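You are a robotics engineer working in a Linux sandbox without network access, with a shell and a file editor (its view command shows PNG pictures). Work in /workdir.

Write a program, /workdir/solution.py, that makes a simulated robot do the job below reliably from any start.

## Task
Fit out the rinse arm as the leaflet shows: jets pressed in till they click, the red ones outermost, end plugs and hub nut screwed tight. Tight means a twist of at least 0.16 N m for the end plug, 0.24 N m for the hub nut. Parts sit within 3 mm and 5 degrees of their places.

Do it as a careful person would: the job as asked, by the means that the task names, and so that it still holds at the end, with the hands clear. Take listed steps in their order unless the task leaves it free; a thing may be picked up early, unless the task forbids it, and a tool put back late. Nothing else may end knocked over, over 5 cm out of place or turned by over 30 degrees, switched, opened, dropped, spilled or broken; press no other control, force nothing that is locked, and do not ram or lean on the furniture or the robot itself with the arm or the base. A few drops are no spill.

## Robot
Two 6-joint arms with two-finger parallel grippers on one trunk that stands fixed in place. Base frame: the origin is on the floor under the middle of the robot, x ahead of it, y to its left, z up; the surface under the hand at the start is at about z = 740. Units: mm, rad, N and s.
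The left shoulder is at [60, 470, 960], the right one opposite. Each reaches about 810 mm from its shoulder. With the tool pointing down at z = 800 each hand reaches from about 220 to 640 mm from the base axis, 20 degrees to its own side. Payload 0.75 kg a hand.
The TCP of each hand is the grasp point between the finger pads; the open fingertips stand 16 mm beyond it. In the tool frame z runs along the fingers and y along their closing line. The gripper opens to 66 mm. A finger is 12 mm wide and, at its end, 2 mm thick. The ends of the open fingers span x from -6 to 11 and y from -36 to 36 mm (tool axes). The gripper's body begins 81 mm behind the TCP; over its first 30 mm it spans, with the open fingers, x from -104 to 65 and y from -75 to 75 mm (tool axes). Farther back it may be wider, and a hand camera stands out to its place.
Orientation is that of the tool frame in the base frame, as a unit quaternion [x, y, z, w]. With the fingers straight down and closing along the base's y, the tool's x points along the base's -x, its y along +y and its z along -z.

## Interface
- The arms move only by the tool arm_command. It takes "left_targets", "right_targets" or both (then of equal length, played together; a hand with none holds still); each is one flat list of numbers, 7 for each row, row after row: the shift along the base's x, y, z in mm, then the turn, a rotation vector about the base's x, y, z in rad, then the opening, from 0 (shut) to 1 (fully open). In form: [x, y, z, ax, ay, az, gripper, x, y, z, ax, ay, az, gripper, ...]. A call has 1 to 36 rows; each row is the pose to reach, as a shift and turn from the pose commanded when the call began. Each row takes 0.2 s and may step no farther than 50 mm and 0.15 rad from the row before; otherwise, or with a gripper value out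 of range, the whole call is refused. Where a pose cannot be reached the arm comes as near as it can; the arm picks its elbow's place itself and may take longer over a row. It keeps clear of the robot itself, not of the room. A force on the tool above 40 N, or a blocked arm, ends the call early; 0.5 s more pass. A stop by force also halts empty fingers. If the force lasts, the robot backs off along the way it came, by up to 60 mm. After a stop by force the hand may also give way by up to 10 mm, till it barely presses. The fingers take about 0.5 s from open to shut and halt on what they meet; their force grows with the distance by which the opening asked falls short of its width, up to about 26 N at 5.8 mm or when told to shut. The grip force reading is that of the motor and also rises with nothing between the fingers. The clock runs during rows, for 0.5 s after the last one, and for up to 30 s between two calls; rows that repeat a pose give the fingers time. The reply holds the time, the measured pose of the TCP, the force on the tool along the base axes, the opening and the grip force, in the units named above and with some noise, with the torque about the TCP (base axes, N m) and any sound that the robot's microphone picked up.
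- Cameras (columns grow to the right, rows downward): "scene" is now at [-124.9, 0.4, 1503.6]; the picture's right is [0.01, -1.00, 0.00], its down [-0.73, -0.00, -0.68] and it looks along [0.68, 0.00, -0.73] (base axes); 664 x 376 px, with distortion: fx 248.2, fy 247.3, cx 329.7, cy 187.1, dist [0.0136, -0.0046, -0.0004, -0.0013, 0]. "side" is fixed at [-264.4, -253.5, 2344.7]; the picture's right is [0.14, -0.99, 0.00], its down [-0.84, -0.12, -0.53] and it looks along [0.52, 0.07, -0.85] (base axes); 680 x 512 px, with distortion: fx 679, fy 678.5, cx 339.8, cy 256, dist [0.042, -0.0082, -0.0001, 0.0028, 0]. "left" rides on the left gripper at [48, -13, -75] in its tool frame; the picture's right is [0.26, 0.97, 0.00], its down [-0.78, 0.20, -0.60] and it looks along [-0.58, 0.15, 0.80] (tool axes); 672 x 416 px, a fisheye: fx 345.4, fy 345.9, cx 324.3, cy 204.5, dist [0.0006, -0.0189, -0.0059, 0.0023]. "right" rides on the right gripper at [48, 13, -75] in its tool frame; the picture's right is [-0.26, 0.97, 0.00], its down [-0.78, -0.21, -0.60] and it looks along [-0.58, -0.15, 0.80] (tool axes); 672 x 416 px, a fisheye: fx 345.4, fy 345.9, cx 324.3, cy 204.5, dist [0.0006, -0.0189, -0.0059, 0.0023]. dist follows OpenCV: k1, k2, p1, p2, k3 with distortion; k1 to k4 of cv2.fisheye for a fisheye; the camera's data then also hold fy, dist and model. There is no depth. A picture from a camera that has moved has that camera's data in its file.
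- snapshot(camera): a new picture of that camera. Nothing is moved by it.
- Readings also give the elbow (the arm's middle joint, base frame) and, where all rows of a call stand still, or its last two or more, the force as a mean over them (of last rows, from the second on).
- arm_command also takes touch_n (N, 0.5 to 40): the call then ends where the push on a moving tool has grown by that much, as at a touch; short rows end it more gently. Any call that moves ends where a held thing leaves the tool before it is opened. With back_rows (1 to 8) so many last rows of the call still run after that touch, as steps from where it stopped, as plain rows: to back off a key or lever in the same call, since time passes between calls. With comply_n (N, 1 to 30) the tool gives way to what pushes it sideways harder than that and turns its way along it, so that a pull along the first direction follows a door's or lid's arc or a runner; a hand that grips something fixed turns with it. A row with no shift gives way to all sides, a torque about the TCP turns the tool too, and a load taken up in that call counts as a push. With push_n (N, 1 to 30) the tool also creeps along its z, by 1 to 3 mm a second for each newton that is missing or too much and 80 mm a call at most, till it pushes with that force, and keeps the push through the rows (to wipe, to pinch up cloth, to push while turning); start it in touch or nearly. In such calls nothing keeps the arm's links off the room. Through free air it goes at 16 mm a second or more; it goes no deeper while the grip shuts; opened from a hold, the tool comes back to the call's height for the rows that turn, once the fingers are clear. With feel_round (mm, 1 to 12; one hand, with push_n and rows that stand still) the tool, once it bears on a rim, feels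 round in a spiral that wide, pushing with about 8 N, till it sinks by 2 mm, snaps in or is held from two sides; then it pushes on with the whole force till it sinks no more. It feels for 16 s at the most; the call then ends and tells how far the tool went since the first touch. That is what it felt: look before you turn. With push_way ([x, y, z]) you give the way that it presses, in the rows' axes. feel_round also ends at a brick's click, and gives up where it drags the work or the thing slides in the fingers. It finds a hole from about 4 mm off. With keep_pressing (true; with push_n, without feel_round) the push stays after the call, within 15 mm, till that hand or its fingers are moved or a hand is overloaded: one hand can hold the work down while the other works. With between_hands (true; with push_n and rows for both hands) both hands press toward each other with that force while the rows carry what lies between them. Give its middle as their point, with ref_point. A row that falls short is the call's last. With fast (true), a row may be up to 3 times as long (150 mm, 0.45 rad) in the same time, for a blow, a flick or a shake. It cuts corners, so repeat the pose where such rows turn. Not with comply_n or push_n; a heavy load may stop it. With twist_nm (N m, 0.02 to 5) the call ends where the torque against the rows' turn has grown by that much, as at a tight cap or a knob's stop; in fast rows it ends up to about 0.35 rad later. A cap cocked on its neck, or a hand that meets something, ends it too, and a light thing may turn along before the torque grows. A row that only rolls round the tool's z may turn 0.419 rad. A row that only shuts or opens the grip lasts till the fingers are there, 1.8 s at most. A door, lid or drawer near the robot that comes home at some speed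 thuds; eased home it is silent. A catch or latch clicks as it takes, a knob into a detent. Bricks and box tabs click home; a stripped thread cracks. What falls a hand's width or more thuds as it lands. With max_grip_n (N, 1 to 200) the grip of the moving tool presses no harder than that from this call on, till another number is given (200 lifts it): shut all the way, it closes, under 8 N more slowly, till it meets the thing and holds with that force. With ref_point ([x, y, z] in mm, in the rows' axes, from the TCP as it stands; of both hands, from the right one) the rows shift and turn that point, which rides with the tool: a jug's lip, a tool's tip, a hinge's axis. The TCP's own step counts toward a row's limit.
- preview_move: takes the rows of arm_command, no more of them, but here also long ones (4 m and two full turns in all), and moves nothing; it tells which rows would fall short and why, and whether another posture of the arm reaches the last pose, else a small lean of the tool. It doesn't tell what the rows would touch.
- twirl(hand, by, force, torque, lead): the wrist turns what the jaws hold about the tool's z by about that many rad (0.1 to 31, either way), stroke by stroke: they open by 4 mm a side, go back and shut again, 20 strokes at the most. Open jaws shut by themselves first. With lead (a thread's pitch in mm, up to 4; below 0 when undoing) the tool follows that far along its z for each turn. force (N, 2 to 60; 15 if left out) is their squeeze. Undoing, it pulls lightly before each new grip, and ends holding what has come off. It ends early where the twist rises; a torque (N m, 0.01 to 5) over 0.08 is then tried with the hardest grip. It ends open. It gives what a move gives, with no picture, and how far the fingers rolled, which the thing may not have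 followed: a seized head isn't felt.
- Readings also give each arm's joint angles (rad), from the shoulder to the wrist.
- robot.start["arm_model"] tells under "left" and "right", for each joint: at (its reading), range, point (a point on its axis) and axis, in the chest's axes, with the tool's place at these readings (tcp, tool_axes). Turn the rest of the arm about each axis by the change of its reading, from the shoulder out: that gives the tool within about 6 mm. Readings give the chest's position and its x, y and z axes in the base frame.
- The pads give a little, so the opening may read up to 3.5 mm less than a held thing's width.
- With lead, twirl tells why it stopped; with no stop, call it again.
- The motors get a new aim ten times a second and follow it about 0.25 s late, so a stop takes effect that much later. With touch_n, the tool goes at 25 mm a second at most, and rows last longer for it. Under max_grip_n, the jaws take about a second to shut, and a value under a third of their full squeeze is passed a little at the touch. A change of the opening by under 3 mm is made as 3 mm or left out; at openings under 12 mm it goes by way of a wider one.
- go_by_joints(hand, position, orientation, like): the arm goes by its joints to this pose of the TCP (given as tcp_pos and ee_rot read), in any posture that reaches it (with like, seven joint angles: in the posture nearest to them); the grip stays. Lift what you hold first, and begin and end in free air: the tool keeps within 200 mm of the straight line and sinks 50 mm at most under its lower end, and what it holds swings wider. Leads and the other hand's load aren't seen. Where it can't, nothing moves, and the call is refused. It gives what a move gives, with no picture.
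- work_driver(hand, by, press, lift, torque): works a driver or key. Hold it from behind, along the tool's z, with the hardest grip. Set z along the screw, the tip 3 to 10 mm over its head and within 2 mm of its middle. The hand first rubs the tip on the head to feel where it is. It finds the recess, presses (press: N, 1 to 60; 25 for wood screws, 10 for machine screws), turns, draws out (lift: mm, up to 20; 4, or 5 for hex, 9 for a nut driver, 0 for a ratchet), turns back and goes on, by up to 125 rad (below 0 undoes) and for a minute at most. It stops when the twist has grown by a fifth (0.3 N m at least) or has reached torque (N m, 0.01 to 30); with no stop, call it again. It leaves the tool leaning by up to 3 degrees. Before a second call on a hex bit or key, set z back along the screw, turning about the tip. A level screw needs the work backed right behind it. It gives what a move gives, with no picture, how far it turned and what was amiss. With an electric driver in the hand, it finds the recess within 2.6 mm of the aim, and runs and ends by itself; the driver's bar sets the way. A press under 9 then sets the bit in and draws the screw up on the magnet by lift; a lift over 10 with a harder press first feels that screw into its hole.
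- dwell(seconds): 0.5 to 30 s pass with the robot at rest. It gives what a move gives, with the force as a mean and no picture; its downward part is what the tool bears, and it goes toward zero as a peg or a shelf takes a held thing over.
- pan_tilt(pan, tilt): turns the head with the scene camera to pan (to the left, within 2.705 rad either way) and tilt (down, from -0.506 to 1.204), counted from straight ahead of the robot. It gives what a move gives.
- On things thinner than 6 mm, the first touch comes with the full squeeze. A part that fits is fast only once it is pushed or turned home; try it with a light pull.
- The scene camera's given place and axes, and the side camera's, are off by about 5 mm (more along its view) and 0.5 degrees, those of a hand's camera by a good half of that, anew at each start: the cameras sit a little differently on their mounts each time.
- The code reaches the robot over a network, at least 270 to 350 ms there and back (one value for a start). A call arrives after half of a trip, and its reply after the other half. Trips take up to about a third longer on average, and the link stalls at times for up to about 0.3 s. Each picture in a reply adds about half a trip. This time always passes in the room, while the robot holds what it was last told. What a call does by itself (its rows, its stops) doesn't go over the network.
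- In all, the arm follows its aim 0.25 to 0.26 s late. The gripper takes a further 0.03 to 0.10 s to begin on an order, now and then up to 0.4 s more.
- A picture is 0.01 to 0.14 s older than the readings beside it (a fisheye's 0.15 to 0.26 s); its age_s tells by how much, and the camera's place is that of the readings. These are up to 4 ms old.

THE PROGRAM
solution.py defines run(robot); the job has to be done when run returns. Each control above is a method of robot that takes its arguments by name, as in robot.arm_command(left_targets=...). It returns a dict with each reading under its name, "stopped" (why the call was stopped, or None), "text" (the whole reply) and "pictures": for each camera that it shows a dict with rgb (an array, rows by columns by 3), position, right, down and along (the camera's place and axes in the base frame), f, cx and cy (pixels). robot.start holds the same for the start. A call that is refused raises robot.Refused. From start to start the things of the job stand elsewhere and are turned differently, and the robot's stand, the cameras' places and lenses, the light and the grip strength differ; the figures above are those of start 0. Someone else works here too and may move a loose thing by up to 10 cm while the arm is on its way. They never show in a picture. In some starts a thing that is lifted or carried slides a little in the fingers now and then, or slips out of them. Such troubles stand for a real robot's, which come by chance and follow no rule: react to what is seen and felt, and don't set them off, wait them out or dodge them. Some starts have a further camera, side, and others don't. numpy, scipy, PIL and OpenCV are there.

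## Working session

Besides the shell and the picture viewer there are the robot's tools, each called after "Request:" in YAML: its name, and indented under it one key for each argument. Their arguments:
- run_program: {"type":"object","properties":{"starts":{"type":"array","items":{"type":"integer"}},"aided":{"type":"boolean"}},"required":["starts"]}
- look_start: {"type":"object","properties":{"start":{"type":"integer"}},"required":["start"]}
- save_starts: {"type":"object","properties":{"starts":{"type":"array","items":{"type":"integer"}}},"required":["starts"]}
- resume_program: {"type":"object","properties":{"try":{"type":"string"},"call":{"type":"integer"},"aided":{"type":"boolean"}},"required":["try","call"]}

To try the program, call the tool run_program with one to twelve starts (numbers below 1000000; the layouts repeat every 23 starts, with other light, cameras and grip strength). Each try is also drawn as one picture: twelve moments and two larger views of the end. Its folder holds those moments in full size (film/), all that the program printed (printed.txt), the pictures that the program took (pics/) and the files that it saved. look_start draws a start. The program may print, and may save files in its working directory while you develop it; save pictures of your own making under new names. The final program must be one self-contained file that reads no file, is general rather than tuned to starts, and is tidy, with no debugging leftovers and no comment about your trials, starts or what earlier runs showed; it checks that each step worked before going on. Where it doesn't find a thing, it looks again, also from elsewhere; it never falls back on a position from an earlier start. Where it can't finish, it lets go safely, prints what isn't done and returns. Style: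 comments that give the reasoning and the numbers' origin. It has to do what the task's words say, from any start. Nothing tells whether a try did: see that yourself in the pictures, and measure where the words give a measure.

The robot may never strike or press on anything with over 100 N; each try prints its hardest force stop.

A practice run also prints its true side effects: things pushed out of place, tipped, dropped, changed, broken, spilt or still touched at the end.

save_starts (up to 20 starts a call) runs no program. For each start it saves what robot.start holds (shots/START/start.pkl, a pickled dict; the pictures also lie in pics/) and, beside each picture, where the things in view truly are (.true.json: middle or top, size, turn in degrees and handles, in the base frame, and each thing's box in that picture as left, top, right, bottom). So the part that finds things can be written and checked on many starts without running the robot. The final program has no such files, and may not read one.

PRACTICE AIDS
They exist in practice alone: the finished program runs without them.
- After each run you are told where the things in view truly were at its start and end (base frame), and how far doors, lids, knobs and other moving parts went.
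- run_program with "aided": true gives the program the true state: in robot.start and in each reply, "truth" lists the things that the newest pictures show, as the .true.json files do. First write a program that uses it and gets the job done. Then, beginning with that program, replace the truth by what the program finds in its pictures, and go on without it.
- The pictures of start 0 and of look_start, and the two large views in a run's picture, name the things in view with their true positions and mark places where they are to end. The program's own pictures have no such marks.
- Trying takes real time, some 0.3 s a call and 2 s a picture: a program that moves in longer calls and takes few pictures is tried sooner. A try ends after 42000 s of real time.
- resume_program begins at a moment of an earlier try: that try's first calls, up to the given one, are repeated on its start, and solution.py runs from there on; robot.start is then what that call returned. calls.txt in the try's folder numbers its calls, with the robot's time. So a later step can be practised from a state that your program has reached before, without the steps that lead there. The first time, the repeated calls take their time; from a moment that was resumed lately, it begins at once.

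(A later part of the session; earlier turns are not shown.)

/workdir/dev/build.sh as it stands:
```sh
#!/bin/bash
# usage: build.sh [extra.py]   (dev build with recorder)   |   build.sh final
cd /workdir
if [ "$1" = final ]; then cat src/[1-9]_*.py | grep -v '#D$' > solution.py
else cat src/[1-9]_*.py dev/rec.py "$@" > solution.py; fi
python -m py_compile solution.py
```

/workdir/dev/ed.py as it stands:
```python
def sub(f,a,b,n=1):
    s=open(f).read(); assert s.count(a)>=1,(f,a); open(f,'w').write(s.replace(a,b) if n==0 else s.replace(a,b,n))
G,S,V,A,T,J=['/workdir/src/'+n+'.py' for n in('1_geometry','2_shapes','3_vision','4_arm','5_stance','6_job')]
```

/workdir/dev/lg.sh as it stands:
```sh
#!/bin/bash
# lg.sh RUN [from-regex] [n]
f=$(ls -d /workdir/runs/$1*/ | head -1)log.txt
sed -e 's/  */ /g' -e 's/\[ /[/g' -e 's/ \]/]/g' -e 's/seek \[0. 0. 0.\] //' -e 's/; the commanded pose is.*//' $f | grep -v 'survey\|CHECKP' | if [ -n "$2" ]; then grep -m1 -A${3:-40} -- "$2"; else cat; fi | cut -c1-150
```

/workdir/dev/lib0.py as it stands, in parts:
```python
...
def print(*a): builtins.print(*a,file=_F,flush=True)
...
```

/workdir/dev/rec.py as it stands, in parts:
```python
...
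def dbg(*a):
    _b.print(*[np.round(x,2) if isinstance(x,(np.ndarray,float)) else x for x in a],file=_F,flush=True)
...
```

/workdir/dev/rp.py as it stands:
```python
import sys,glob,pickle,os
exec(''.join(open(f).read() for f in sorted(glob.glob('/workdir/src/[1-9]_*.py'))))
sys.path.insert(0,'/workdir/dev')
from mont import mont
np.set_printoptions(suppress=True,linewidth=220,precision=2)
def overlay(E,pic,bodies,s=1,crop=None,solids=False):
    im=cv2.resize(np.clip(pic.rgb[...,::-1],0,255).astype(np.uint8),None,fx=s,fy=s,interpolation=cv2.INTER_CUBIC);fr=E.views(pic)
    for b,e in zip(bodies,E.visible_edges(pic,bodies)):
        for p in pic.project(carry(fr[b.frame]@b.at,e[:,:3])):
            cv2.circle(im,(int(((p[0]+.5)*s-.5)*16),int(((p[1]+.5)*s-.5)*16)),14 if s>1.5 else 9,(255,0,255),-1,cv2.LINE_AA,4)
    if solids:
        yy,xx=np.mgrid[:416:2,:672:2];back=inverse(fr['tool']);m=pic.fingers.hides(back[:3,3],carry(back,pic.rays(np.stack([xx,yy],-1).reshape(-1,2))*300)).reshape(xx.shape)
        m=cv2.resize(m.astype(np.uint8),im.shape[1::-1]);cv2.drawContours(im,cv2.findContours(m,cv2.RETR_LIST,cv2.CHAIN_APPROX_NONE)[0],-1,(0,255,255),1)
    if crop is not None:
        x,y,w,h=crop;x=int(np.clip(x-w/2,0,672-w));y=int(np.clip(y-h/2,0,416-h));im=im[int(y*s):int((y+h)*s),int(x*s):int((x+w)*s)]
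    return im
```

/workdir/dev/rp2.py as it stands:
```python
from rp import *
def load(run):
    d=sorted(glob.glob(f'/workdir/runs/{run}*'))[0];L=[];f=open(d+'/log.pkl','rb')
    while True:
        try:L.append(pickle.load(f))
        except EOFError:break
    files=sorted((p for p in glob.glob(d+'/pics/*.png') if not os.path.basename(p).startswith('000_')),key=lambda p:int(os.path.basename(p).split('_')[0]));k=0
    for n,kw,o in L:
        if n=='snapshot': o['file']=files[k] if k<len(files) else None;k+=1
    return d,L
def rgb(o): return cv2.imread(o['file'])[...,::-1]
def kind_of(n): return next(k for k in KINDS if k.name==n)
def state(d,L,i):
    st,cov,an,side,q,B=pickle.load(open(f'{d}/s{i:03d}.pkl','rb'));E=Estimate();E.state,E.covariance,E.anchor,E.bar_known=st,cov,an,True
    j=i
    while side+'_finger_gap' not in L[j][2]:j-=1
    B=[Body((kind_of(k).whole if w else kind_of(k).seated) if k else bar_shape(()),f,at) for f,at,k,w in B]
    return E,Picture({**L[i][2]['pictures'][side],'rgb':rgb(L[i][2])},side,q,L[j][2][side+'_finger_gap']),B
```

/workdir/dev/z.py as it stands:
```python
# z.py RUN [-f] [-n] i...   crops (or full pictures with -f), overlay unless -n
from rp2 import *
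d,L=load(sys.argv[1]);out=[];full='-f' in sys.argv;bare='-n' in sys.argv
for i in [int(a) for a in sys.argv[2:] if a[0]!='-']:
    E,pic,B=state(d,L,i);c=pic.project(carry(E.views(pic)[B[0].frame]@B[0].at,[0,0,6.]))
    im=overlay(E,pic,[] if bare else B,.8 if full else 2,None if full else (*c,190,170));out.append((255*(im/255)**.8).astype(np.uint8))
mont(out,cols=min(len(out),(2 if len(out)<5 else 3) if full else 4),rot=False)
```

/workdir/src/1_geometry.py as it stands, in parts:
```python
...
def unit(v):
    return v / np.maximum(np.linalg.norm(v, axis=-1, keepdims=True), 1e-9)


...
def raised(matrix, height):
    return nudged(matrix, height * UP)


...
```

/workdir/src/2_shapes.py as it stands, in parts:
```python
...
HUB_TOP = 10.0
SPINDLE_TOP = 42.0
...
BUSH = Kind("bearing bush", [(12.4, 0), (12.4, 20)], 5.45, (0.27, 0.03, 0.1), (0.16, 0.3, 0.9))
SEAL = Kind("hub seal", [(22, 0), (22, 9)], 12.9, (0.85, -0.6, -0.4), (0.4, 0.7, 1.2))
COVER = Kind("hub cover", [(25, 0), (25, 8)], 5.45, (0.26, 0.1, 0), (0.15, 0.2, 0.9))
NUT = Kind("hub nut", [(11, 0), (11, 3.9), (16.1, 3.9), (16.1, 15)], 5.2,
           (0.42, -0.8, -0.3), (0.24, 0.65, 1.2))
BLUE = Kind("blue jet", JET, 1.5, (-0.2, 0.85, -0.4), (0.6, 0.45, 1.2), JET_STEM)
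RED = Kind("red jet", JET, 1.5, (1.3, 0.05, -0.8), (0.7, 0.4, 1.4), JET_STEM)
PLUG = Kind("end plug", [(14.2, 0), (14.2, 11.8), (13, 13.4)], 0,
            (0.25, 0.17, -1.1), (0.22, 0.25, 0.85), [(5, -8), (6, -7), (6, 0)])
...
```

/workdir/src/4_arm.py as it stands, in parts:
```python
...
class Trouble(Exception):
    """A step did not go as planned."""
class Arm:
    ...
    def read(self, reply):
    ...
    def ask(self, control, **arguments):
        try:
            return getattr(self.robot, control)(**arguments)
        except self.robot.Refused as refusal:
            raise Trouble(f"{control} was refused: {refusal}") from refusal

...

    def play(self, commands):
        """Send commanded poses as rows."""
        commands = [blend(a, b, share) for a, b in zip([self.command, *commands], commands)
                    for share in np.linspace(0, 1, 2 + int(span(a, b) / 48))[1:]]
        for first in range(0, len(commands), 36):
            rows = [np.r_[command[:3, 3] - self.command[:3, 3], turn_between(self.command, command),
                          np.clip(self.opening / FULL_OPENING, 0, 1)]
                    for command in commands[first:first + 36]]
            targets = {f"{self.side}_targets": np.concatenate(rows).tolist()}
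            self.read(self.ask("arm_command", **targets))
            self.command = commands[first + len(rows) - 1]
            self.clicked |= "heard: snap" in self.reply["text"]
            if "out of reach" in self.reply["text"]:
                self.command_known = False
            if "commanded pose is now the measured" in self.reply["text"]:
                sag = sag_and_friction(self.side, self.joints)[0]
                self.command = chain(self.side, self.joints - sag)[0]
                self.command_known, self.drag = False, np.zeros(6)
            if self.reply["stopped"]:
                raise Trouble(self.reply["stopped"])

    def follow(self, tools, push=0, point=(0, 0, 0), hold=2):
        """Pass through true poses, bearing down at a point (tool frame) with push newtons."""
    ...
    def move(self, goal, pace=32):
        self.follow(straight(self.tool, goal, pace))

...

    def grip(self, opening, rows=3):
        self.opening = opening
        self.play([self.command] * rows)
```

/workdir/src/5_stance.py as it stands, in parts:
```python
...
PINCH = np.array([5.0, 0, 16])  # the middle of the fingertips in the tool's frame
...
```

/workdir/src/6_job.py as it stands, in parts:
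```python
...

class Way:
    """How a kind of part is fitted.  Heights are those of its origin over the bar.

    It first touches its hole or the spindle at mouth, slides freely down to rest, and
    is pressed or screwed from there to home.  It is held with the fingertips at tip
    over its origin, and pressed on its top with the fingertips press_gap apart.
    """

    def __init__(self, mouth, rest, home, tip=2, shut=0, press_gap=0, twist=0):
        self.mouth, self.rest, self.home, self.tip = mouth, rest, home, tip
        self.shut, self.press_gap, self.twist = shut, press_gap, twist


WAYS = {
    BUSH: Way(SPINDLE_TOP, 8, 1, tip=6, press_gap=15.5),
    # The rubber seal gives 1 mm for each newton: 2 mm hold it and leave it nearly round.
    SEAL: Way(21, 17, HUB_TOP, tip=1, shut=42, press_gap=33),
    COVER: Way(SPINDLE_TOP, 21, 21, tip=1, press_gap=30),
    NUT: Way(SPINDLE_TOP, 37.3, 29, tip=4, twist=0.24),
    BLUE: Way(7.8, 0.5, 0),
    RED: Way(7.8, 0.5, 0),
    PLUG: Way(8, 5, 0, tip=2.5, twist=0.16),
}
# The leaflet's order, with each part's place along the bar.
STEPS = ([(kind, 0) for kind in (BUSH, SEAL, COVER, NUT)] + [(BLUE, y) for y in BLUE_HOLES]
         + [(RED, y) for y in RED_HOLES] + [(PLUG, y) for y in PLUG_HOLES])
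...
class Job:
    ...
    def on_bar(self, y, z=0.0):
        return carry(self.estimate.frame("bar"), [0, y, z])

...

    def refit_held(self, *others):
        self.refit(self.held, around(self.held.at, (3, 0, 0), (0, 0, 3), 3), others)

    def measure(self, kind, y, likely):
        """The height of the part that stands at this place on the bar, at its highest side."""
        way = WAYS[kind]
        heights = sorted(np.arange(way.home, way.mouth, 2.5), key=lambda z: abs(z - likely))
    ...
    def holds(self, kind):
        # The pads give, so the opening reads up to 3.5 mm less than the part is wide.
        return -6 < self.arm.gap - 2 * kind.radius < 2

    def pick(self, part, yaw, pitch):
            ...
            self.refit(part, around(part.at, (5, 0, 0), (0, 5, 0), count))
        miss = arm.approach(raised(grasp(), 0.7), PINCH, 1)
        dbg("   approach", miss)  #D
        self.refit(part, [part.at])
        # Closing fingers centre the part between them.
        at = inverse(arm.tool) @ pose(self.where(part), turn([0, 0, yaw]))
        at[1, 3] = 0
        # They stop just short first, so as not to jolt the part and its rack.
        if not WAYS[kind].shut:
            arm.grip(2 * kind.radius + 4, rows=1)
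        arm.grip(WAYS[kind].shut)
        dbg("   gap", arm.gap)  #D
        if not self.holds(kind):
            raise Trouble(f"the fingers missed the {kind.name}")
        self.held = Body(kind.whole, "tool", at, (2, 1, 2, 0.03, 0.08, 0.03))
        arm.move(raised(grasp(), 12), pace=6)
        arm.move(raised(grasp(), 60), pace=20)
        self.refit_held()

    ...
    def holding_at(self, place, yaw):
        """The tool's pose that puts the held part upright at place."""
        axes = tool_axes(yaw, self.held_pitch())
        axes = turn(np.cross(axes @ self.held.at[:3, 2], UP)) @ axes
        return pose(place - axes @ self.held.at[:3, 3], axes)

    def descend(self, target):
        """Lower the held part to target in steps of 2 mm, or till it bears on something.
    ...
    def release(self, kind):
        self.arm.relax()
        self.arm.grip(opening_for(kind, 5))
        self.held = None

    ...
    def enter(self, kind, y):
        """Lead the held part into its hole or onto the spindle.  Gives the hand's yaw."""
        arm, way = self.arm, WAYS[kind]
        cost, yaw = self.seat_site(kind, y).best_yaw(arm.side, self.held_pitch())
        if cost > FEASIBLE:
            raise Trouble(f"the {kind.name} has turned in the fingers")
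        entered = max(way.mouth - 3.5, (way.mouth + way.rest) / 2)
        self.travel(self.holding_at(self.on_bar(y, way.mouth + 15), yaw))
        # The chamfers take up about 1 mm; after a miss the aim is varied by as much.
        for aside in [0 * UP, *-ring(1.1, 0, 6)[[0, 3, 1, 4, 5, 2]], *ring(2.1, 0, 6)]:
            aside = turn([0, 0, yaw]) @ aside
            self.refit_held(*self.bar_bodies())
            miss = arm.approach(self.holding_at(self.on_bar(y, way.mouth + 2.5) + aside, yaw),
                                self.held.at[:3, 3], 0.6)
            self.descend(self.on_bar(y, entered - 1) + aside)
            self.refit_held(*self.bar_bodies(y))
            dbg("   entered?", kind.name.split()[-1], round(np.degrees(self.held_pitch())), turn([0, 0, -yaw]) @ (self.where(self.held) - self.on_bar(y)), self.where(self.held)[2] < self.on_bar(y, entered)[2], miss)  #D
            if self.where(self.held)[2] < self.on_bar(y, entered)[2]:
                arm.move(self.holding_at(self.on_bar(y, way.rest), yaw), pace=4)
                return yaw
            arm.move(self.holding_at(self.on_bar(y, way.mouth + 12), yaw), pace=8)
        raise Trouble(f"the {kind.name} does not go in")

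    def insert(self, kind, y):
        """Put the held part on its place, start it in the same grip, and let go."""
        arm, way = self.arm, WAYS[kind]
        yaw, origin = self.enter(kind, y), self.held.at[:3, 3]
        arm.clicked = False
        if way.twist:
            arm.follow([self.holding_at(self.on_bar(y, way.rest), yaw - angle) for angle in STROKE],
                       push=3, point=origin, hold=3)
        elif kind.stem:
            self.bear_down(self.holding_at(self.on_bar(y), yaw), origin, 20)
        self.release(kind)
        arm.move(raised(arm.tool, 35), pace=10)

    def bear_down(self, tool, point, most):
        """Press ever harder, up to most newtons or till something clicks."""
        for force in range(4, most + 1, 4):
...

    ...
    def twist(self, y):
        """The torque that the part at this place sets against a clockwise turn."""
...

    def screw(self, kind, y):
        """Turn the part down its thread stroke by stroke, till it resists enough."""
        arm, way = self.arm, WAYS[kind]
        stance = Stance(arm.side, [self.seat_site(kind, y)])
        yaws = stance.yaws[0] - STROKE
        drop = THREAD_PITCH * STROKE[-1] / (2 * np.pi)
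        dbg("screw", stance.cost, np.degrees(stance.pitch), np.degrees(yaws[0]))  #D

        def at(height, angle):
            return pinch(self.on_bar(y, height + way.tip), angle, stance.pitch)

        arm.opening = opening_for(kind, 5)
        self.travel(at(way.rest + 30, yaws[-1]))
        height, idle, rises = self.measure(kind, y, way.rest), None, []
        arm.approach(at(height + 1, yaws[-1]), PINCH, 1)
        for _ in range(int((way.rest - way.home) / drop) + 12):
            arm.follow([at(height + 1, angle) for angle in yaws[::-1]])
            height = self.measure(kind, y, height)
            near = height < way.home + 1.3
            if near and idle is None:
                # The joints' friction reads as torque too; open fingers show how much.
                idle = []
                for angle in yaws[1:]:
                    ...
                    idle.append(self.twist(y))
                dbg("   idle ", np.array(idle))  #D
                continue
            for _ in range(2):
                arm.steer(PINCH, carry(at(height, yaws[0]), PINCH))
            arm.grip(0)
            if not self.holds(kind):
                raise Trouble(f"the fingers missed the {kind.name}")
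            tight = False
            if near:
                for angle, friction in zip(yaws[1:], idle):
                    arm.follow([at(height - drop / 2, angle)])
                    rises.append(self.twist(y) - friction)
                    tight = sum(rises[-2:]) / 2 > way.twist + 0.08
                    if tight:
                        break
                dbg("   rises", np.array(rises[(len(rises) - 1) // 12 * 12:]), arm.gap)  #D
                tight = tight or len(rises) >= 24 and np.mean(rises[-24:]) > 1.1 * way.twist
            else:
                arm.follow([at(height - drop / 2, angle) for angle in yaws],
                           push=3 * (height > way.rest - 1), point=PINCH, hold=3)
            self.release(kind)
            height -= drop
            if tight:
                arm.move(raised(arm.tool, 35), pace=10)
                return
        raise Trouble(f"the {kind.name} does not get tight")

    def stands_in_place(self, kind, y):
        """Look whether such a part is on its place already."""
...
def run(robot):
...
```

```bash
cd /workdir/dev; ./lg.sh 029_start2 "STEP hub seal" 32; echo; ./lg.sh 029_start1 "STEP hub seal" 85
```

```text
=== STEP hub seal 0 222.7
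hand over [330. 0. 736.57] 0.18 0.05 30.0 [-34.96 -95.12]
109 table [41.8 286.2 -0.2] lean[0. 0.] T[-8. -4. 3.] 0 sup 0.99/731 moved [0.96 0.59 -0.21]
111 table [41.7 286.3 -0.2] lean[0. 0.] T[-8. -4. 3.] 0 sup 0.99/878 moved [-0.12 0.1 0.01]
 approach [-0.48 0.24 0.19]
115 table [41.4 286.2 -0.4] lean[0. 0.] T[-8. -4. 3.] 0 sup 0.99/1006 moved [-0.24 -0.09 -0.18]
 >> 116 stopped in row 2 (left hand): the held thing left the tool
!!! TROUBLE stopped in row 2 (left hand): the held thing left the tool
=== STEP hub seal 0 248.6
124 bar [2.6 1.3 9.] lean[18.8 9.1] T[30. 280. -40.] 0 sup 0.45/590 0.87/1013 moved [2.6 1.28 -8.04]
 spot end plug [558.89 -253.72 752.65] 0.37 76 True 0
hand over [330. 0. 736.79] 0.19 0.05 30.0 [-29.94 -95.12]
148 table [42. 286.9 -0.6] lean[0. 0.] T[-7. -4. 3.] 0 sup 0.99/717 moved [-0.09 0.85 -0.54]
150 table [42. 286.8 -0.4] lean[0. 0.] T[-7. -4. 3.] 0 sup 1.00/877 moved [-0.01 -0.07 0.16]
 approach [-0.26 -0.25 -1.17]
155 table [42. 286.8 -0.4] lean[0. 0.] T[-7. -4. 3.] 0 sup 0.99/1011 moved [0.07 -0.04 -0.05]
 >> 156 stopped in row 2 (left hand): the held thing left the tool
!!! TROUBLE stopped in row 2 (left hand): the held thing left the tool
=== STEP hub seal 0 341.1
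164 bar [0.6 0.3 8.3] lean[7.7 3.3] T[33. 281. -40.] 0 sup 0.43/453 0.87/1022 moved [0.57 0.29 -8.66]
hand over [330. 0. 737.06] 0.21 0.04 30.0 [-34.98 -95.12]
184 table [43.9 286.5 -0.3] lean[0. 0.] T[-8. -4. 3.] 0 sup 0.99/725 moved [0.48 1.43 -0.31]
186 table [43.6 286.2 -0.5] lean[0. 0.] T[-8. -4. 3.] 0 sup 0.99/886 moved [-0.28 -0.29 -0.22]
 approach [0.63 -0.56 -0.87]
191 table [43.6 286.3 -0.5] lean[0. 0.] T[-8. -4. 3.] 0 sup 0.99/1021 moved [0.01 0.07 0.05]
 >> 192 stopped in row 2 (left hand): the held thing left the tool
!!! TROUBLE stopped in row 2 (left hand): the held thing left the tool
=== STEP hub seal 0 422.7
200 bar [0.5 0.4 8.3] lean[7.9 3.4] T[34. 281. -40.] 0 sup 0.39/466 0.87/1013 moved [0.54 0.36 -8.68]
 spot end plug [559.2 -232.61 753.11] 0.31 77 True 0
hand over [330. 0. 737.21] 0.21 0.04 30.0 [-29.93 -95.12]
224 table [44.7 286.8 -0.5] lean[0. 0.] T[-8. -4. 3.] 0 sup 0.98/731 moved [0.43 1.2 -0.52]
226 table [44.4 286.8 -0.5] lean[0. 0.] T[-8. -4. 3.] 0 sup 0.99/885 moved [-0.26 0.07 0.04]

=== STEP hub seal 0 227.8
hand over [330. 20. 738.2] 0.23 0.02 30.0 [-27.66 -24.04]
111 table [66.3 304.9 0.3] lean[0. 0.] T[-0. -5. 1.] 0 sup 0.98/699 moved [0.81 0. 0.28]
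113 table [66.3 305.1 0.2] lean[0. 0.] T[-1. -6. 1.] 0 sup 0.99/866 moved [0.08 0.15 -0.07]
 approach [0.17 -0.12 0.2]
117 table [66.3 304.9 -0.1] lean[0. 0.] T[-1. -5. 1.] 0 sup 0.98/995 moved [-0.05 -0.13 -0.28]
 gap 42.3
121 held [6.7 0.2 20.2] lean[-0.4 0.1] T[-1. -5. 2.] 0 sup 0.89/885 moved [-1.1 0.2 -0.23]
stance right 0.02 22.0 [60.98 31.63] [330.95 18.42 738.18]
139 table [-256.3 165.6 -0.8] lean[0. 0.] T[-2. -3. 2.] 0 sup 0.98/711 moved [-0.97 0.17 -0.81]
141 table [-256.2 165.3 -1.] lean[0. 0.] T[-2. -2. 2.] 0 sup 0.99/927 moved [0.14 -0.26 -0.21]
 approach [-0.1 0.4 -0.16]
145 table [-256.2 165.1 -0.7] lean[0. 0.] T[-2. -2. 2.] 0 sup 0.99/1115 moved [0.03 -0.21 0.29]
 gap 40.6
149 held [5.8 -0.5 22.4] lean[-0.3 -2.] T[-4. -5. 5.] 0 sup 0.74/941 moved [-0.92 -0.5 3.37]
151 held [5.8 -0.5 22.4] lean[-0.3 0.3] T[-5. -6. 4.] 2 sup 0.74/941 0.89/951 moved [-0.01 -0.05 0.01]
163 held [7.4 0.1 19.3] lean[1.5 1.2] T[-4. -5. 2.] 2 sup 0.77/948 0.81/1096 moved [1.59 0.6 -3.13]
 entered? seal 22 [-0.97 0.35 20.21] False [-0.53 0.11 -2.24]
165 held [7.3 0. 19.3] lean[-0. -0.1] T[-4. -5. 2.] 0 sup 0.84/979 0.85/959 moved [-0.1 -0.05 0.06]
177 held [7.4 0.1 19.3] lean[-0.1 0.3] T[-4. -5. 1.] 0 sup 0.76/948 0.85/1106 moved [0.08 0.05 -0.03]
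 entered? seal 22 [-0.89 0.07 19.81] False [-0.6 -0.09 -1.2]
179 held [7.3 0. 19.3] lean[0.3 0.4] T[-3. -5. 2.] 1 sup 0.83/982 0.76/1019 moved [-0.05 -0.03 0.03]
189 held [7.4 0.1 19.3] lean[0.3 0.1] T[-3. -5. 2.] 0 sup 0.78/948 0.82/1120 moved [0.06 0.04 -0.06]
 entered? seal 22 [0.89 -0.03 19.21] False [-0. 0.02 -1.01]
191 held [7.3 0. 19.4] lean[-0.4 -0.] T[-4. -6. 3.] 0 sup 0.85/980 0.79/939 moved [-0.1 -0.06 0.08]
200 held [7.4 0.1 19.3] lean[0.1 0.1] T[-3. -5. 2.] 0 sup 0.78/948 0.82/1121 moved [0.11 0.05 -0.07]
 entered? seal 22 [0.19 -1.05 19.69] False [-0.44 -0.38 -1.2]
202 held [7.3 0. 19.3] lean[0. 0.3] T[-4. -5. 3.] 0 sup 0.86/983 0.80/957 moved [-0.08 -0.05 0.06]
211 held [7.4 0.1 19.2] lean[0. 0.1] T[-3. -6. 3.] 0 sup 0.85/962 0.82/1179 moved [0.1 0.07 -0.1]
 entered? seal 22 [1.32 0.9 22.12] False [0.12 -0.04 -1.01]
213 held [7.3 0. 19.3] lean[-0.1 0.2] T[-4. -6. 3.] 0 sup 0.87/983 0.80/927 moved [-0.1 -0.07 0.06]
222 held [7.4 0.1 19.3] lean[-0.2 0.1] T[-3. -6. 3.] 0 sup 0.84/949 0.83/1129 moved [0.06 0.06 -0.04]
 entered? seal 22 [0.49 1.51 21.59] False [-0.11 0.39 -1.66]
224 held [7.3 0. 19.3] lean[-0.2 0.1] T[-4. -5. 3.] 0 sup 0.85/984 0.86/948 moved [-0.09 -0.05 0.08]
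234 held [7.4 0.1 19.3] lean[0.2 0.1] T[-4. -6. 4.] 0 sup 0.85/942 0.79/1173 moved [0.09 0.05 -0.08]
 entered? seal 22 [1.63 -0.36 21.03] False [-0.11 -0.16 -1.54]
236 held [7.3 0. 19.3] lean[-0. 0.1] T[-3. -6. 3.] 0 sup 0.88/984 0.82/950 moved [-0.06 -0.04 0.02]
243 held [7.4 0.1 19.3] lean[-0.1 -0.2] T[-3. -5. 3.] 0 sup 0.83/984 0.74/1138 moved [0.06 0.05 0.]
 entered? seal 22 [4.64 0.47 21.34] False [-0.51 -0.23 -1.24]
245 held [7.3 0. 19.3] lean[-0.2 0.1] T[-3. -6. 3.] 0 sup 0.87/984 0.82/943 moved [-0.07 -0.06 0.]
252 held [7.4 0.1 19.3] lean[0.1 -0.2] T[-3. -6. 3.] 0 sup 0.85/943 0.75/1192 moved [0.08 0.05 0.]
 entered? seal 22 [2.36 2.68 21.65] False [-0.24 0.29 -0.99]
254 held [7.3 0. 19.2] lean[-0.1 0.3] T[-4. -6. 3.] 0 sup 0.90/984 0.86/934 moved [-0.05 -0.04 -0.06]
264 held [7.4 0.1 19.3] lean[0.2 -0.2] T[-3. -5. 3.] 0 sup 0.84/949 0.77/1108 moved [0.07 0.05 0.02]
 entered? seal 22 [-1.01 2.52 21.63] False [-0.38 0.39 -1.66]
266 held [7.4 0. 19.3] lean[0.3 0.3] T[-3. -6. 3.] 0 sup 0.87/971 0.80/976 moved [-0.05 -0.07 0.02]
277 held [7.4 0.1 19.2] lean[-0.2 -0.2] T[-3. -6. 2.] 0 sup 0.79/937 0.76/1103 moved [0.07 0.07 -0.06]
 entered? seal 22 [-1.18 0.1 19.02] False [0.24 0.07 -0.22]
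279 held [7.4 0. 19.2] lean[0. 0.3] T[-3. -6. 3.] 0 sup 0.88/972 0.82/942 moved [-0.07 -0.05 0.01]
290 held [7.5 0.1 19.2] lean[-0.3 0.3] T[-3. -5. 3.] 0 sup 0.79/938 0.76/1125 moved [0.11 0.05 -0.07]
 entered? seal 22 [-0.39 -1.26 21.56] False [-0.8 -0.06 -1.45]
292 held [7.4 0. 19.1] lean[0.2 0.1] T[-4. -6. 3.] 0 sup 0.88/972 0.82/991 moved [-0.06 -0.04 -0.01]
299 held [7.4 0. 19.2] lean[0.1 0.2] T[-4. -6. 3.] 0 sup 0.84/946 0.79/1163 moved [0.04 0.01 0.03]
 entered? seal 21 [1.99 -1.79 21.31] False [0.14 0.21 0.07]
!!! TROUBLE the hub seal does not go in
=== STEP hub seal 0 546.5
318 bar [2.4 1. 9.1] lean[18.7 8.1] T[-284. 180. -40.] 0 sup 0.44/574 0.92/1038 moved [2.4 1.03 -7.86]
 spot hub nut [520.73 -479. 737.01] 0.85 94 False 1
 spot blue jet [406.15 -140.65 753.06] 0.8 62 False 1
 spot red jet [453.75 -339.54 753.06] 0.72 43 False 1
 spot hub cover [691.78 -483. 736.99] 0.86 115 False 1
 spot end plug [479.32 -393.54 753.06] 0.8 48 False 0
stance right 0.02 22.0 [63.83 31.65] [310.11 38.96 737.14]
339 table [-276. 186.5 -0.9] lean[0. 0.] T[-2. -3. 3.] 0 sup 0.99/713 moved [0.13 0.6 -0.98]
341 table [-276.1 186.4 -1.3] lean[0. 0.] T[-2. -2. 4.] 0 sup 0.99/937 moved [-0.12 -0.12 -0.38]
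 approach [0.19 0.34 0.05]
345 table [-276.1 186.4 -1.3] lean[0. 0.] T[-2. -2. 4.] 0 sup 0.99/1113 moved [0.01 -0.06 -0.01]
 gap 41.8
349 held [7.2 -0.1 20.6] lean[0.2 -0.3] T[-3. -4. 5.] 0 sup 0.90/984 moved [0.35 -0.12 1.07]
351 held [7.6 -0. 19.9] lean[0.2 0.7] T[-3. -5. 3.] 1 sup 0.88/984 0.86/942 moved [0.31 0.09 -0.71]
360 held [6.8 0. 19.9] lean[-4.8 -4.] T[-3. -5. 3.] 6 sup 0.87/977 0.83/1106 moved [-0.72 0.08 -0.02]
 entered? seal 15 [0.36 0.13 16.93] True [0.1 -0.54 -0.62]
366 bar [-0. 0.2 17.] lean[-4.8 -3.] T[-3. -5. 2.] 6 sup 0.98/832 0.84/980 moved [-0.01 0.17 0.03]
 press 4 [1.75 1.01 4.75] [0.1 -0.1 9.9] 33.3
 press 8 [0.74 0.07 1.13] [-3.6 -3.4 12.] 33.3
 press 12 [0.95 0.1 0.34] [4.1 3.3 14.4] 33.3
 press 16 [0.68 -0.17 0.22] [-1.1 -1.2 17.5] 33.3
 press 20 [0.77 -0.26 0.15] [2.8 1.4 23.8] 33.3
 press 24 [0.35 -0.31 0.43] [-0.7 -0.1 25.] 33.3
 press 28 [0.43 -0.29 0.43] [-0.2 -0.6 30.6] 33.3
382 bar [-0.7 -0.2 9.8] lean[-0.3 0.1] T[-3. -6. 3.] 0 sup 0.95/568 0.84/980 moved [-0.72 -0.24 -0.21]
=== STEP hub cover 0 714.9
stance right 0.0 26.0 [-1.48 31.65] [692.11 -486.38 737.11]
385 table [101.8 -341.8 0.8] lean[0. 0.] T[-6. -6. 2.] 0 sup 0.95/604 moved [-0.16 0.58 0.8]
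387 table [101.6 -341.8 0.8] lean[0. 0.] T[-6. -6. 2.] 0 sup 0.93/886 moved [-0.15 -0.01 0.01]
 approach [0.42 0.25 -0.47]
```

```bash
cd /workdir/dev; python z.py 029_start1 -f 149 151 163 165 && echo ok; python - <<'E'
from rp2 import *
for run,r in(('029_start1',range(144,168)),('029_start2',(116,156,192,233,271,310))):
    d,L=load(run)
    for i in r:
        o=L[i][2]
        if 'left_finger_gap' in o: s='right' if run[-1]=='1' else 'left';print(i,o[s+'_finger_gap'],o[s+'_finger_force'],end=' | ')
    print()
E
```

```text
ok
144 62.3 0.1 | 146 40.6 2.4 | 147 40.6 3.4 | 148 40.6 3.1 | 150 40.6 2.7 | 152 41.5 31.5 | 153 41.5 31.7 | 154 41.5 30.9 | 155 41.5 31.0 | 156 41.5 31.0 | 157 41.5 31.4 | 158 41.5 31.2 | 159 41.5 31.3 | 160 41.5 31.4 | 161 41.5 31.1 | 162 41.5 31.4 | 164 41.5 31.4 | 166 41.5 31.2 | 167 41.5 31.0 | 
116 41.1 3.1 | 156 42.4 2.2 | 192 41.4 3.0 | 233 42.4 1.5 | 271 41.4 2.7 | 310 42.2 1.2 | 
```

View /tmp/m.png

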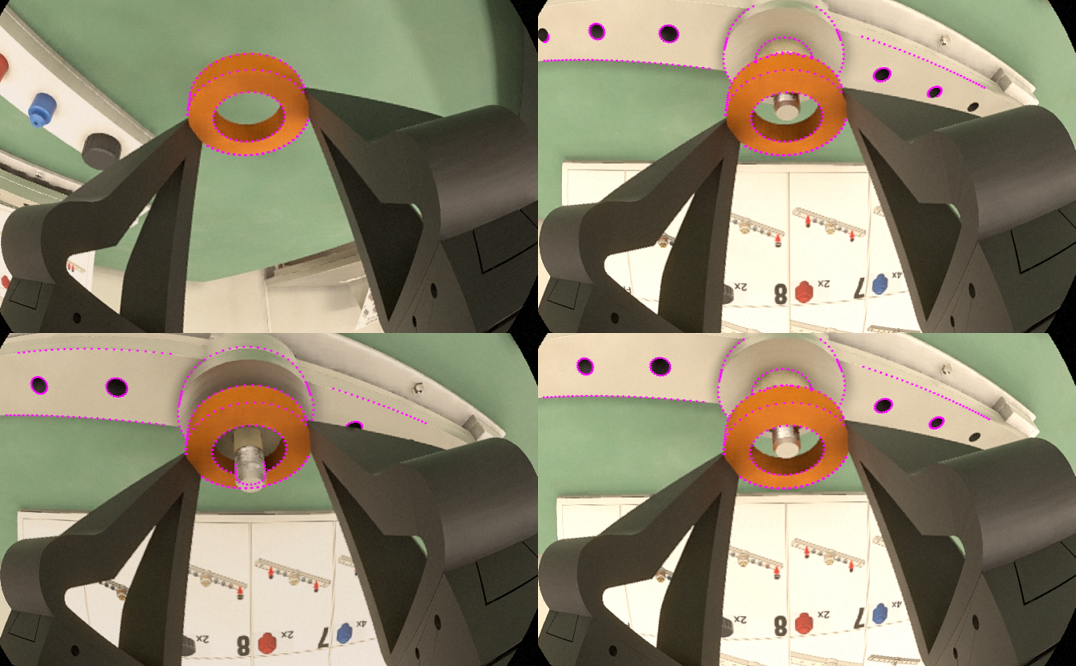

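```bash
cd /workdir/dev; python - <<'E'
from rp2 import *
d,L=load('029_start1')
for i in (146,150,152,346,347,348,350,352):
    n,k,o=L[i]; print(i,n,[round(x,3) for x in k['right_targets'][6::7]][:3],len(k['right_targets'])//7,o['right_finger_gap'],o['right_finger_force'])
d,L=load('029_start2')
print(L[116][2]['text'][:300]); print(L[117][0],L[117][2]['left_finger_gap'],L[117][2]['left_finger_force'])
E
./lg.sh 029_start1 "STEP hub cover" 400 | grep -v 'table\|approach\|^[0-9]* held\|^[0-9]* bar\|press ' | cut -c1-130
```

```text
146 arm_command [0.636, 0.636, 0.636] 3 40.6 2.4
150 arm_command [0.636, 0.636, 0.636] 23 40.6 2.7
152 arm_command [0.636, 0.636, 0.636] 4 41.5 31.5
346 arm_command [0.636, 0.636, 0.636] 3 41.8 1.0
347 arm_command [0.636, 0.636, 0.636] 6 41.8 1.1
348 arm_command [0.636, 0.636, 0.636] 7 41.8 0.8
350 arm_command [0.636, 0.636, 0.636] 24 42.0 1.9
352 arm_command [0.636, 0.636, 0.636] 4 42.3 3.0
t: 248.6
left_tcp_pos: [627.8, 146.6, 760.0]
left_ee_rot: [0.228, 0.942, -0.108, 0.223]
left_force: [-4.4, 2.7, 0.1]
left_mean force: [-11.66, 6.41, 3.94]
left_ft_torque: [-0.16, -0.2, 0.05]
left_finger_gap: 41.1
left_finger_force: 3.1
left_joint angles: [0.489, 1.03, 0.0, 0.983, 0.159, 0.644, -0.09
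arm_command 41.1 3.5
=== STEP hub cover 0 714.9
stance right 0.0 26.0 [-1.48 31.65] [692.11 -486.38 737.11]
 gap 47.8
 entered? cover 31 [-0.27 0.22 33.38] True [-0.01 -0.55 -0.82]
=== STEP hub nut 0 766.7
stance right 0.31 30.0 [-46.35 76.67] [519.84 -480.87 737.22]
 gap 30.7
 entered? nut 30 [0.91 -0.78 37.41] True [0.21 -0.37 0.49]
screw 0.18 30.0 76.68
 idle [0.15 -0.01 0.01 0.03 -0.02 -0.03 0.04 0.03 0.11 0.09 0.16 0.15]
 rises [-0.06 0.11 0.1 0.06 0.08 0.05 0. 0.06 0.01 0.05 -0.03 -0.] 28.7
 rises [-0.11 0.14 0.1 0.06 0.07 0.07 -0.01 0.03 -0.01 0. 0.05 0.03] 29.0
 rises [-0.01 0.14 0.14 0.07 -0.02 0.05 0.05 0.03 -0.03 0.03 -0.04 0.05] 28.7
 rises [-0.03 0.12 0.12 0.07 0.06 0.11 0.04 0.09 0.03 0.07 -0.01 0.06] 28.7
 rises [0.05 0.28 0.37] 28.7
=== STEP blue jet -55 1293.7
stance right 0.19 26.0 [-30.58 37.14] [434.39 -300.05 752.84]
 gap 16.5
 entered? jet 25 [-0.57 -0.13 3.13] True [-0.81 0.51 -1.45]
 >> 734 heard: snap
=== STEP blue jet -95 1361.5
stance right 0.13 26.0 [-14.25 23.58] [415.54 -258.5 753.01]
 gap 16.2
 entered? jet 26 [0.25 -0.4 1.45] True [-0.22 0.53 0.75]
 >> 771 heard: snap
=== STEP blue jet 55 1427.1
stance right 0.97 38.0 [3.69 -14.19] [405.92 -139.59 752.66]
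 gap 16.5
 entered? jet 38 [0.6 0.8 3.63] True [0.41 0.63 -3.46]
 >> 809 heard: snap
=== STEP blue jet 95 1494.3
stance right 0.52 38.0 [83.04 8.6] [433.96 -54.06 752.74]
 gap 16.2
 entered? jet 38 [0.94 0.32 4.12] True [0.31 0.8 -0.16]
 >> 848 heard: snap
=== STEP red jet -135 1566.4
stance right 0.14 22.0 [63.21 19.84] [452.71 -340.79 752.84]
 gap 16.2
 entered? jet 22 [-0.49 0.18 1.11] True [-0.23 -0.28 -2.03]
 >> 900 heard: snap
=== STEP red jet 135 1659.7
stance right 1.02 42.0 [81.03 16.17] [419.91 -96.93 752.96]
 gap 16.5
 entered? jet 43 [-0.08 -0.13 2.97] True [-0.46 -0.06 -3.15]
 >> 934 heard: snap
=== STEP end plug -187 1725.6
stance right 0.31 26.0 [-34.67 69.64] [478.45 -393.72 753.13]
 gap 26.4
 entered? plug 23 [0.59 -0.12 4.65] True [0.34 0.47 -1.76]
screw 0.19 26.0 69.62
 idle [0.05 0.07 0.08 0.04 0.03 0.03 -0.05 -0.02 0.03 0.08 0.09 0.2]
 rises [0.15 0.07 0.04 0.06 0.06 0.02 0.06 0.07 0.03 0.03 -0.01 -0.09] 26.4
 rises [0.1 0.01 0. 0.1 0.02 -0.01 -0. 0.05 0.05 0.08 0.13 0.15] 26.4
 rises [0.37] 26.4
=== STEP end plug 187 2037.8
stance left 2.66 42.0 [-20.28 5.88] [451.95 -1.75 753.36]
 gap 26.4
 entered? plug 40 [1.23 0.31 4.61] True [0.39 -0.43 -3.19]
screw 2.5 42.0 5.87
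 idle [0.32 0.07 0.12 0.09 0. -0.06 0.06 0.13 0.19 0.19 0.27 0.35]
 rises [-0.06 0.16 0.05 0.04 0.07 0.01 -0.02 0.01 -0.01 -0.03 -0.01 0.02] 26.4
 rises [0.07 0.38 0.35] 26.4
```

```bash
cd /workdir/dev; python - <<'E'
from rp2 import *
for run,a,b in(('026_start2',173,190),('026_start3',130,148),('026_start4',166,186),('025',125,142),('012',110,128),('013',118,136)):
    d,L=load(run);print(run,end=': ')
    for i in range(a,b):
        o=L[i][2]
        if 'right_finger_gap' in o: print(f"{o['right_tcp_pos'][2]:.0f}:{o['right_finger_gap']}/{o['right_finger_force']:.0f}",end=' ')
    print()
E
./lg.sh 026_start4 "STEP hub seal" 60 | tail -n 24 | cut -c1-120;  ./lg.sh 025 "STEP hub seal" 34 | tail -n 18 | cut -c1-120
```

```text
026_start2: 757:41.0/1 769:41.0/2 815:41.0/2 825:42.4/4 819:42.4/4 820:42.4/4 820:42.4/4 816:42.4/3 812:42.4/4 812:42.4/4 810:42.4/3 809:42.4/3 809:42.4/3 809:54.5/0 844:54.5/0 
026_start3: 755:40.6/4 768:40.6/3 816:40.6/4 824:42.7/3 817:42.7/4 817:42.7/4 817:42.7/4 816:42.7/3 813:42.7/3 811:42.7/4 811:42.7/4 810:42.7/3 809:42.7/3 805:42.3/2 805:42.3/2 806:54.2/0 
026_start4: 758:43.6/0 770:43.6/0 820:43.6/1 829:43.6/2 822:43.9/2 818:43.9/2 814:43.9/2 812:43.9/2 812:43.9/2 812:43.9/2 812:43.9/2 811:43.9/2 811:43.9/2 811:43.9/2 811:53.6/0 847:53.6/0 845:53.6/0 
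025: 760:41.2/3 773:41.0/3 825:41.0/2 832:41.0/2 828:42.7/4 828:42.7/4 826:42.7/4 823:42.7/4 818:42.7/4 817:42.7/4 814:42.8/3 814:42.7/3 811:42.5/2 830:42.5/2 
012: 760:38.5/7 774:37.3/7 821:37.3/7 858:37.3/7 820:41.9/9 825:42.1/10 824:42.1/9 824:42.1/10 818:42.1/10 818:42.1/9 817:42.1/10 815:42.1/8 814:42.1/7 809:42.1/7 809:42.1/7 
013: 760:41.8/1 773:41.8/1 822:41.8/2 826:42.7/4 815:42.8/3 818:42.8/3 814:42.8/4 814:42.8/4 811:42.8/2 811:42.7/2 810:42.5/2 806:42.5/1 805:42.5/2 803:42.5/1 803:42.5/2 
204 table [87.8 -330.8 -0.5] lean[0. 0.] T[-2. -4. 2.] 0 sup 0.94/602 moved [0.34 0.63 -0.46]
206 table [93.4 -323.2 -0.5] lean[0. 0.] T[41. 20. 2.] 0 sup 0.05/872 moved [5.56 7.67 0.01]
!!! TROUBLE the hub cover is not where it was thought to be
=== STEP hub cover 0 457.4
211 bar [1.3 1. 21.6] lean[-0.2 -0.3] T[136. -304. -54.] 0 sup 0.13/675 0.89/890 moved [1.31 1.01 0.63]
stance right 0.12 30.0 [2.07 31.57] [723.54 -446.04 737.91]
216 table [136.7 -299.4 -0.6] lean[0. 0.] T[-2. -4. 3.] 0 sup 0.93/582 moved [0.62 0.44 -0.56]
218 table [136.8 -299.7 -0.5] lean[0. 0.] T[-2. -4. 2.] 0 sup 0.84/901 moved [0.08 -0.28 0.13]
 approach [0.55 -0.13 -0.18]
222 table [136.7 -299.4 -0.3] lean[0. 0.] T[-2. -4. 2.] 0 sup 0.84/1050 moved [-0.05 0.22 0.19]
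 gap 49.0
226 held [7.6 -0. 19.1] lean[0.6 -0.1] T[-2. -4. 3.] 1 sup 0.84/952 moved [0.08 -0.03 -0.08]
228 held [7.7 -0.1 19.2] lean[0.4 0.1] T[-1. -4. 2.] 0 sup 0.86/951 0.89/941 moved [0.03 -0.03 0.04]
237 held [7.7 -0. 19.1] lean[0.2 -0.] T[-0. -4. 2.] 1 sup 0.96/941 0.88/1006 moved [0.01 0.04 -0.03]
 entered? cover 30 [0.53 -0.18 36.88] True [-0.4 -0.28 -2.67]
242 bar [0.3 0.5 21.5] lean[-0.8 0.] T[-0. -3. 2.] 1 sup 0.90/714 0.87/897 moved [0.28 0.51 0.52]
=== STEP hub nut 0 526.8
stance right 0.25 30.0 [39.89 76.58] [582.21 -425.34 737.93]
245 table [-3.7 -277. -0.4] lean[0. 0.] T[-3. -4. 2.] 0 sup 0.96/523 moved [1.26 0.84 -0.38]
247 table [-4. -277.3 -0.2] lean[0. 0.] T[-3. -3. 2.] 0 sup 0.93/636 moved [-0.24 -0.23 0.2]
 approach [-0.53 0.13 -1.46]
253 table [-4.1 -277.3 0.] lean[0. 0.] T[-3. -3. 1.] 0 sup 0.95/747 moved [-0.15 0.02 0.23]
 gap 30.2
257 held [7.2 -0.1 21.3] lean[-0.1 -0.1] T[-4. -3. 2.] 0 sup 0.96/616 moved [-0.51 -0.06 0.24]
stance right 0.06 14.0 [65.46 31.73] [310.35 78.39 738.29]
117 table [-272.5 229.4 1.1] lean[0. 0.] T[4. -1. 0.] 0 sup 0.99/784 moved [-1.09 2.46 1.09]
119 table [-272.3 229.5 1.1] lean[0. 0.] T[4. -1. 0.] 0 sup 0.99/949 moved [0.19 0.06 0.06]
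 approach [0.12 0.88 -0.97]
124 table [-272.7 229.6 1.2] lean[0. 0.] T[4. -1. -0.] 0 sup 0.99/1175 moved [-0.39 0.13 0.07]
 gap 41.2
128 held [3.4 -0.4 20.] lean[-1.2 -3.] T[2. -2. 3.] 1 sup 0.70/985 moved [-2.91 -0.44 2.45]
130 held [3.6 -0.4 19.7] lean[0.9 0.2] T[-0. -4. 4.] 2 sup 0.70/986 0.89/1175 moved [0.2 0.05 -0.3]
 approach [0.51 -0.06 -1.22]
 down [-0.26 -0.43 1.39] 0 [-8.5 -4.9 2.2]
 down [-0.29 -0.54 0.94] 1.54 [-4.7 -1.4 4.2]
 down [-0.72 -1.31 -1.35] 1.26 [-7.4 -5. 4.1]
140 held [3.8 0.1 16.4] lean[-9.7 -6.2] T[1. -4. 2.] 12 sup 0.97/1065 0.82/1021 moved [0.18 0.45 -3.28]
 entered? [-1.9 -1.46 19.73] 19.0
142 held [-2.3 -0. 19.2] lean[-6.9 -3.2] T[1. -3. 2.] 8 sup 0.95/1060 0.85/853 moved [-6.11 -0.09 2.83]
 >> 143 stopped in row 6 (right hand): the held thing left the tool
!!! TROUBLE stopped in row 6 (right hand): the held thing left the tool
 >> 148 right hand out of reach, approached as far as the arm can: row 3 (row 3: joint 2 at its end (1 is at the shoulde
```

```bash
cd /workdir/dev; python - <<'E'
from ed import *
sub(A,'''    def play(self, commands):''','''    def play(self, commands, **options):''')
sub(A,'''self.ask("arm_command", **targets))''','''self.ask("arm_command", **targets, **options))''')
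sub(A,'''    def grip(self, opening, rows=3):
        self.opening = opening
        self.play([self.command] * rows)''','''    def grip(self, opening, force=200, rows=3):
        self.opening = opening
        self.play([self.command] * rows, max_grip_n=force)''')
s=open(J).read();a=s.index('class Way:');b=s.index("# The leaflet's order")
open(J,'w').write(s[:a]+'''class Way:
    """How a kind of part is fitted.  Heights are those of its origin over the bar.

    It first touches its hole or the spindle at mouth, slides freely down to rest, and
    is pressed or screwed from there to home.  It is held with the fingertips at tip
    over its origin and squeeze newtons, pushed in that grip with up to push newtons,
    and then pressed on its top with the fingertips press_gap apart.
    """

    def __init__(self, mouth, rest, home, tip=2, squeeze=200, push=0, press_gap=0, twist=0):
        self.mouth, self.rest, self.home, self.tip = mouth, rest, home, tip
        self.squeeze, self.push, self.press_gap, self.twist = squeeze, push, press_gap, twist


WAYS = {
    BUSH: Way(SPINDLE_TOP, 8, 1, tip=6, press_gap=15.5),
    # The rubber seal gives about 1 mm for each newton, so it is held lightly.
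    SEAL: Way(21, 19.6, HUB_TOP, tip=1, squeeze=8, push=12, press_gap=33),
    COVER: Way(SPINDLE_TOP, 21, 21, tip=1, press_gap=30),
    NUT: Way(SPINDLE_TOP, 37.3, 29, tip=4, twist=0.24),
    BLUE: Way(7.8, 0.5, 0, push=20),
    RED: Way(7.8, 0.5, 0, push=20),
    PLUG: Way(8, 5, 0, tip=2.5, twist=0.16),
}
'''+s[b:])
sub(J,'''        if not WAYS[kind].shut:
            arm.grip(2 * kind.radius + 4, rows=1)
        arm.grip(WAYS[kind].shut)
''','''        arm.grip(2 * kind.radius + 4, rows=1)
        arm.grip(0, WAYS[kind].squeeze, rows=5)
''')
sub(J,'''        # The pads give, so the opening reads up to 3.5 mm less than the part is wide.
        return -6 <''','''        # The pads give by up to 3.5 mm, and the seal by some 7 mm more.
        return -11 <''')
sub(J,'''    def refit_held(self, *others):
''','''    def refit_held(self, *others):
        if self.held.shape.kind is SEAL:
            # It is as wide as the gap, less what the pads give, or has sprung back round.
            width = (self.arm.gap + 1.2) / (2 * SEAL.radius)
            self.held.at[:3, 1] = unit(self.held.at[:3, 1]) * (1 if width > 0.96 else width)
''')
sub(J,'''self.descend(self.on_bar(y, entered - 1) + aside)''','''self.descend(self.on_bar(y, way.mouth - 4.5) + aside)''')
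sub(J,'''        elif kind.stem:
            self.bear_down(self.holding_at(self.on_bar(y), yaw), origin, 20)
''','''        self.bear_down(self.holding_at(self.on_bar(y, way.home), yaw), origin, way.push)
''')
s=open(J).read();a=s.index('            tight = False\n');b=s.index('        raise Trouble(f"the {kind.name} does not get tight")')
open(J,'w').write(s[:a]+'''            if near:
                rises = []  #D
                for angle, friction in zip(yaws[1:], idle):
                    arm.follow([at(height - drop / 2, angle)])
                    # A reading is good to about 0.06 N m; only what lies beyond that counts.
                    excess += max(self.twist(y) - friction - 0.06 - way.twist, 0)
                    rises.append(self.twist(y) - friction)  #D
                    if excess > 0.4 * way.twist:
                        proofs, excess = proofs + 1, 0
                        break
                dbg("   rises", np.array(rises), arm.gap)  #D
            else:
                arm.follow([at(height - drop / 2, angle) for angle in yaws],
                           push=3 * (height > way.rest - 1), point=PINCH, hold=3)
            self.release(kind)
            height -= drop
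            if proofs == 2:
                arm.move(raised(arm.tool, 35), pace=10)
                return
'''+s[b:])
sub(J,'''        height, idle, rises = self.measure(kind, y, way.rest), None, []
''','''        height, idle, excess, proofs = self.measure(kind, y, way.rest), None, 0, 0
''')
sub(J,'''till it resists enough."""''','''till it has resisted enough in two grips."""''')
E
cd ..; dev/build.sh
```

```text
(no output)
```

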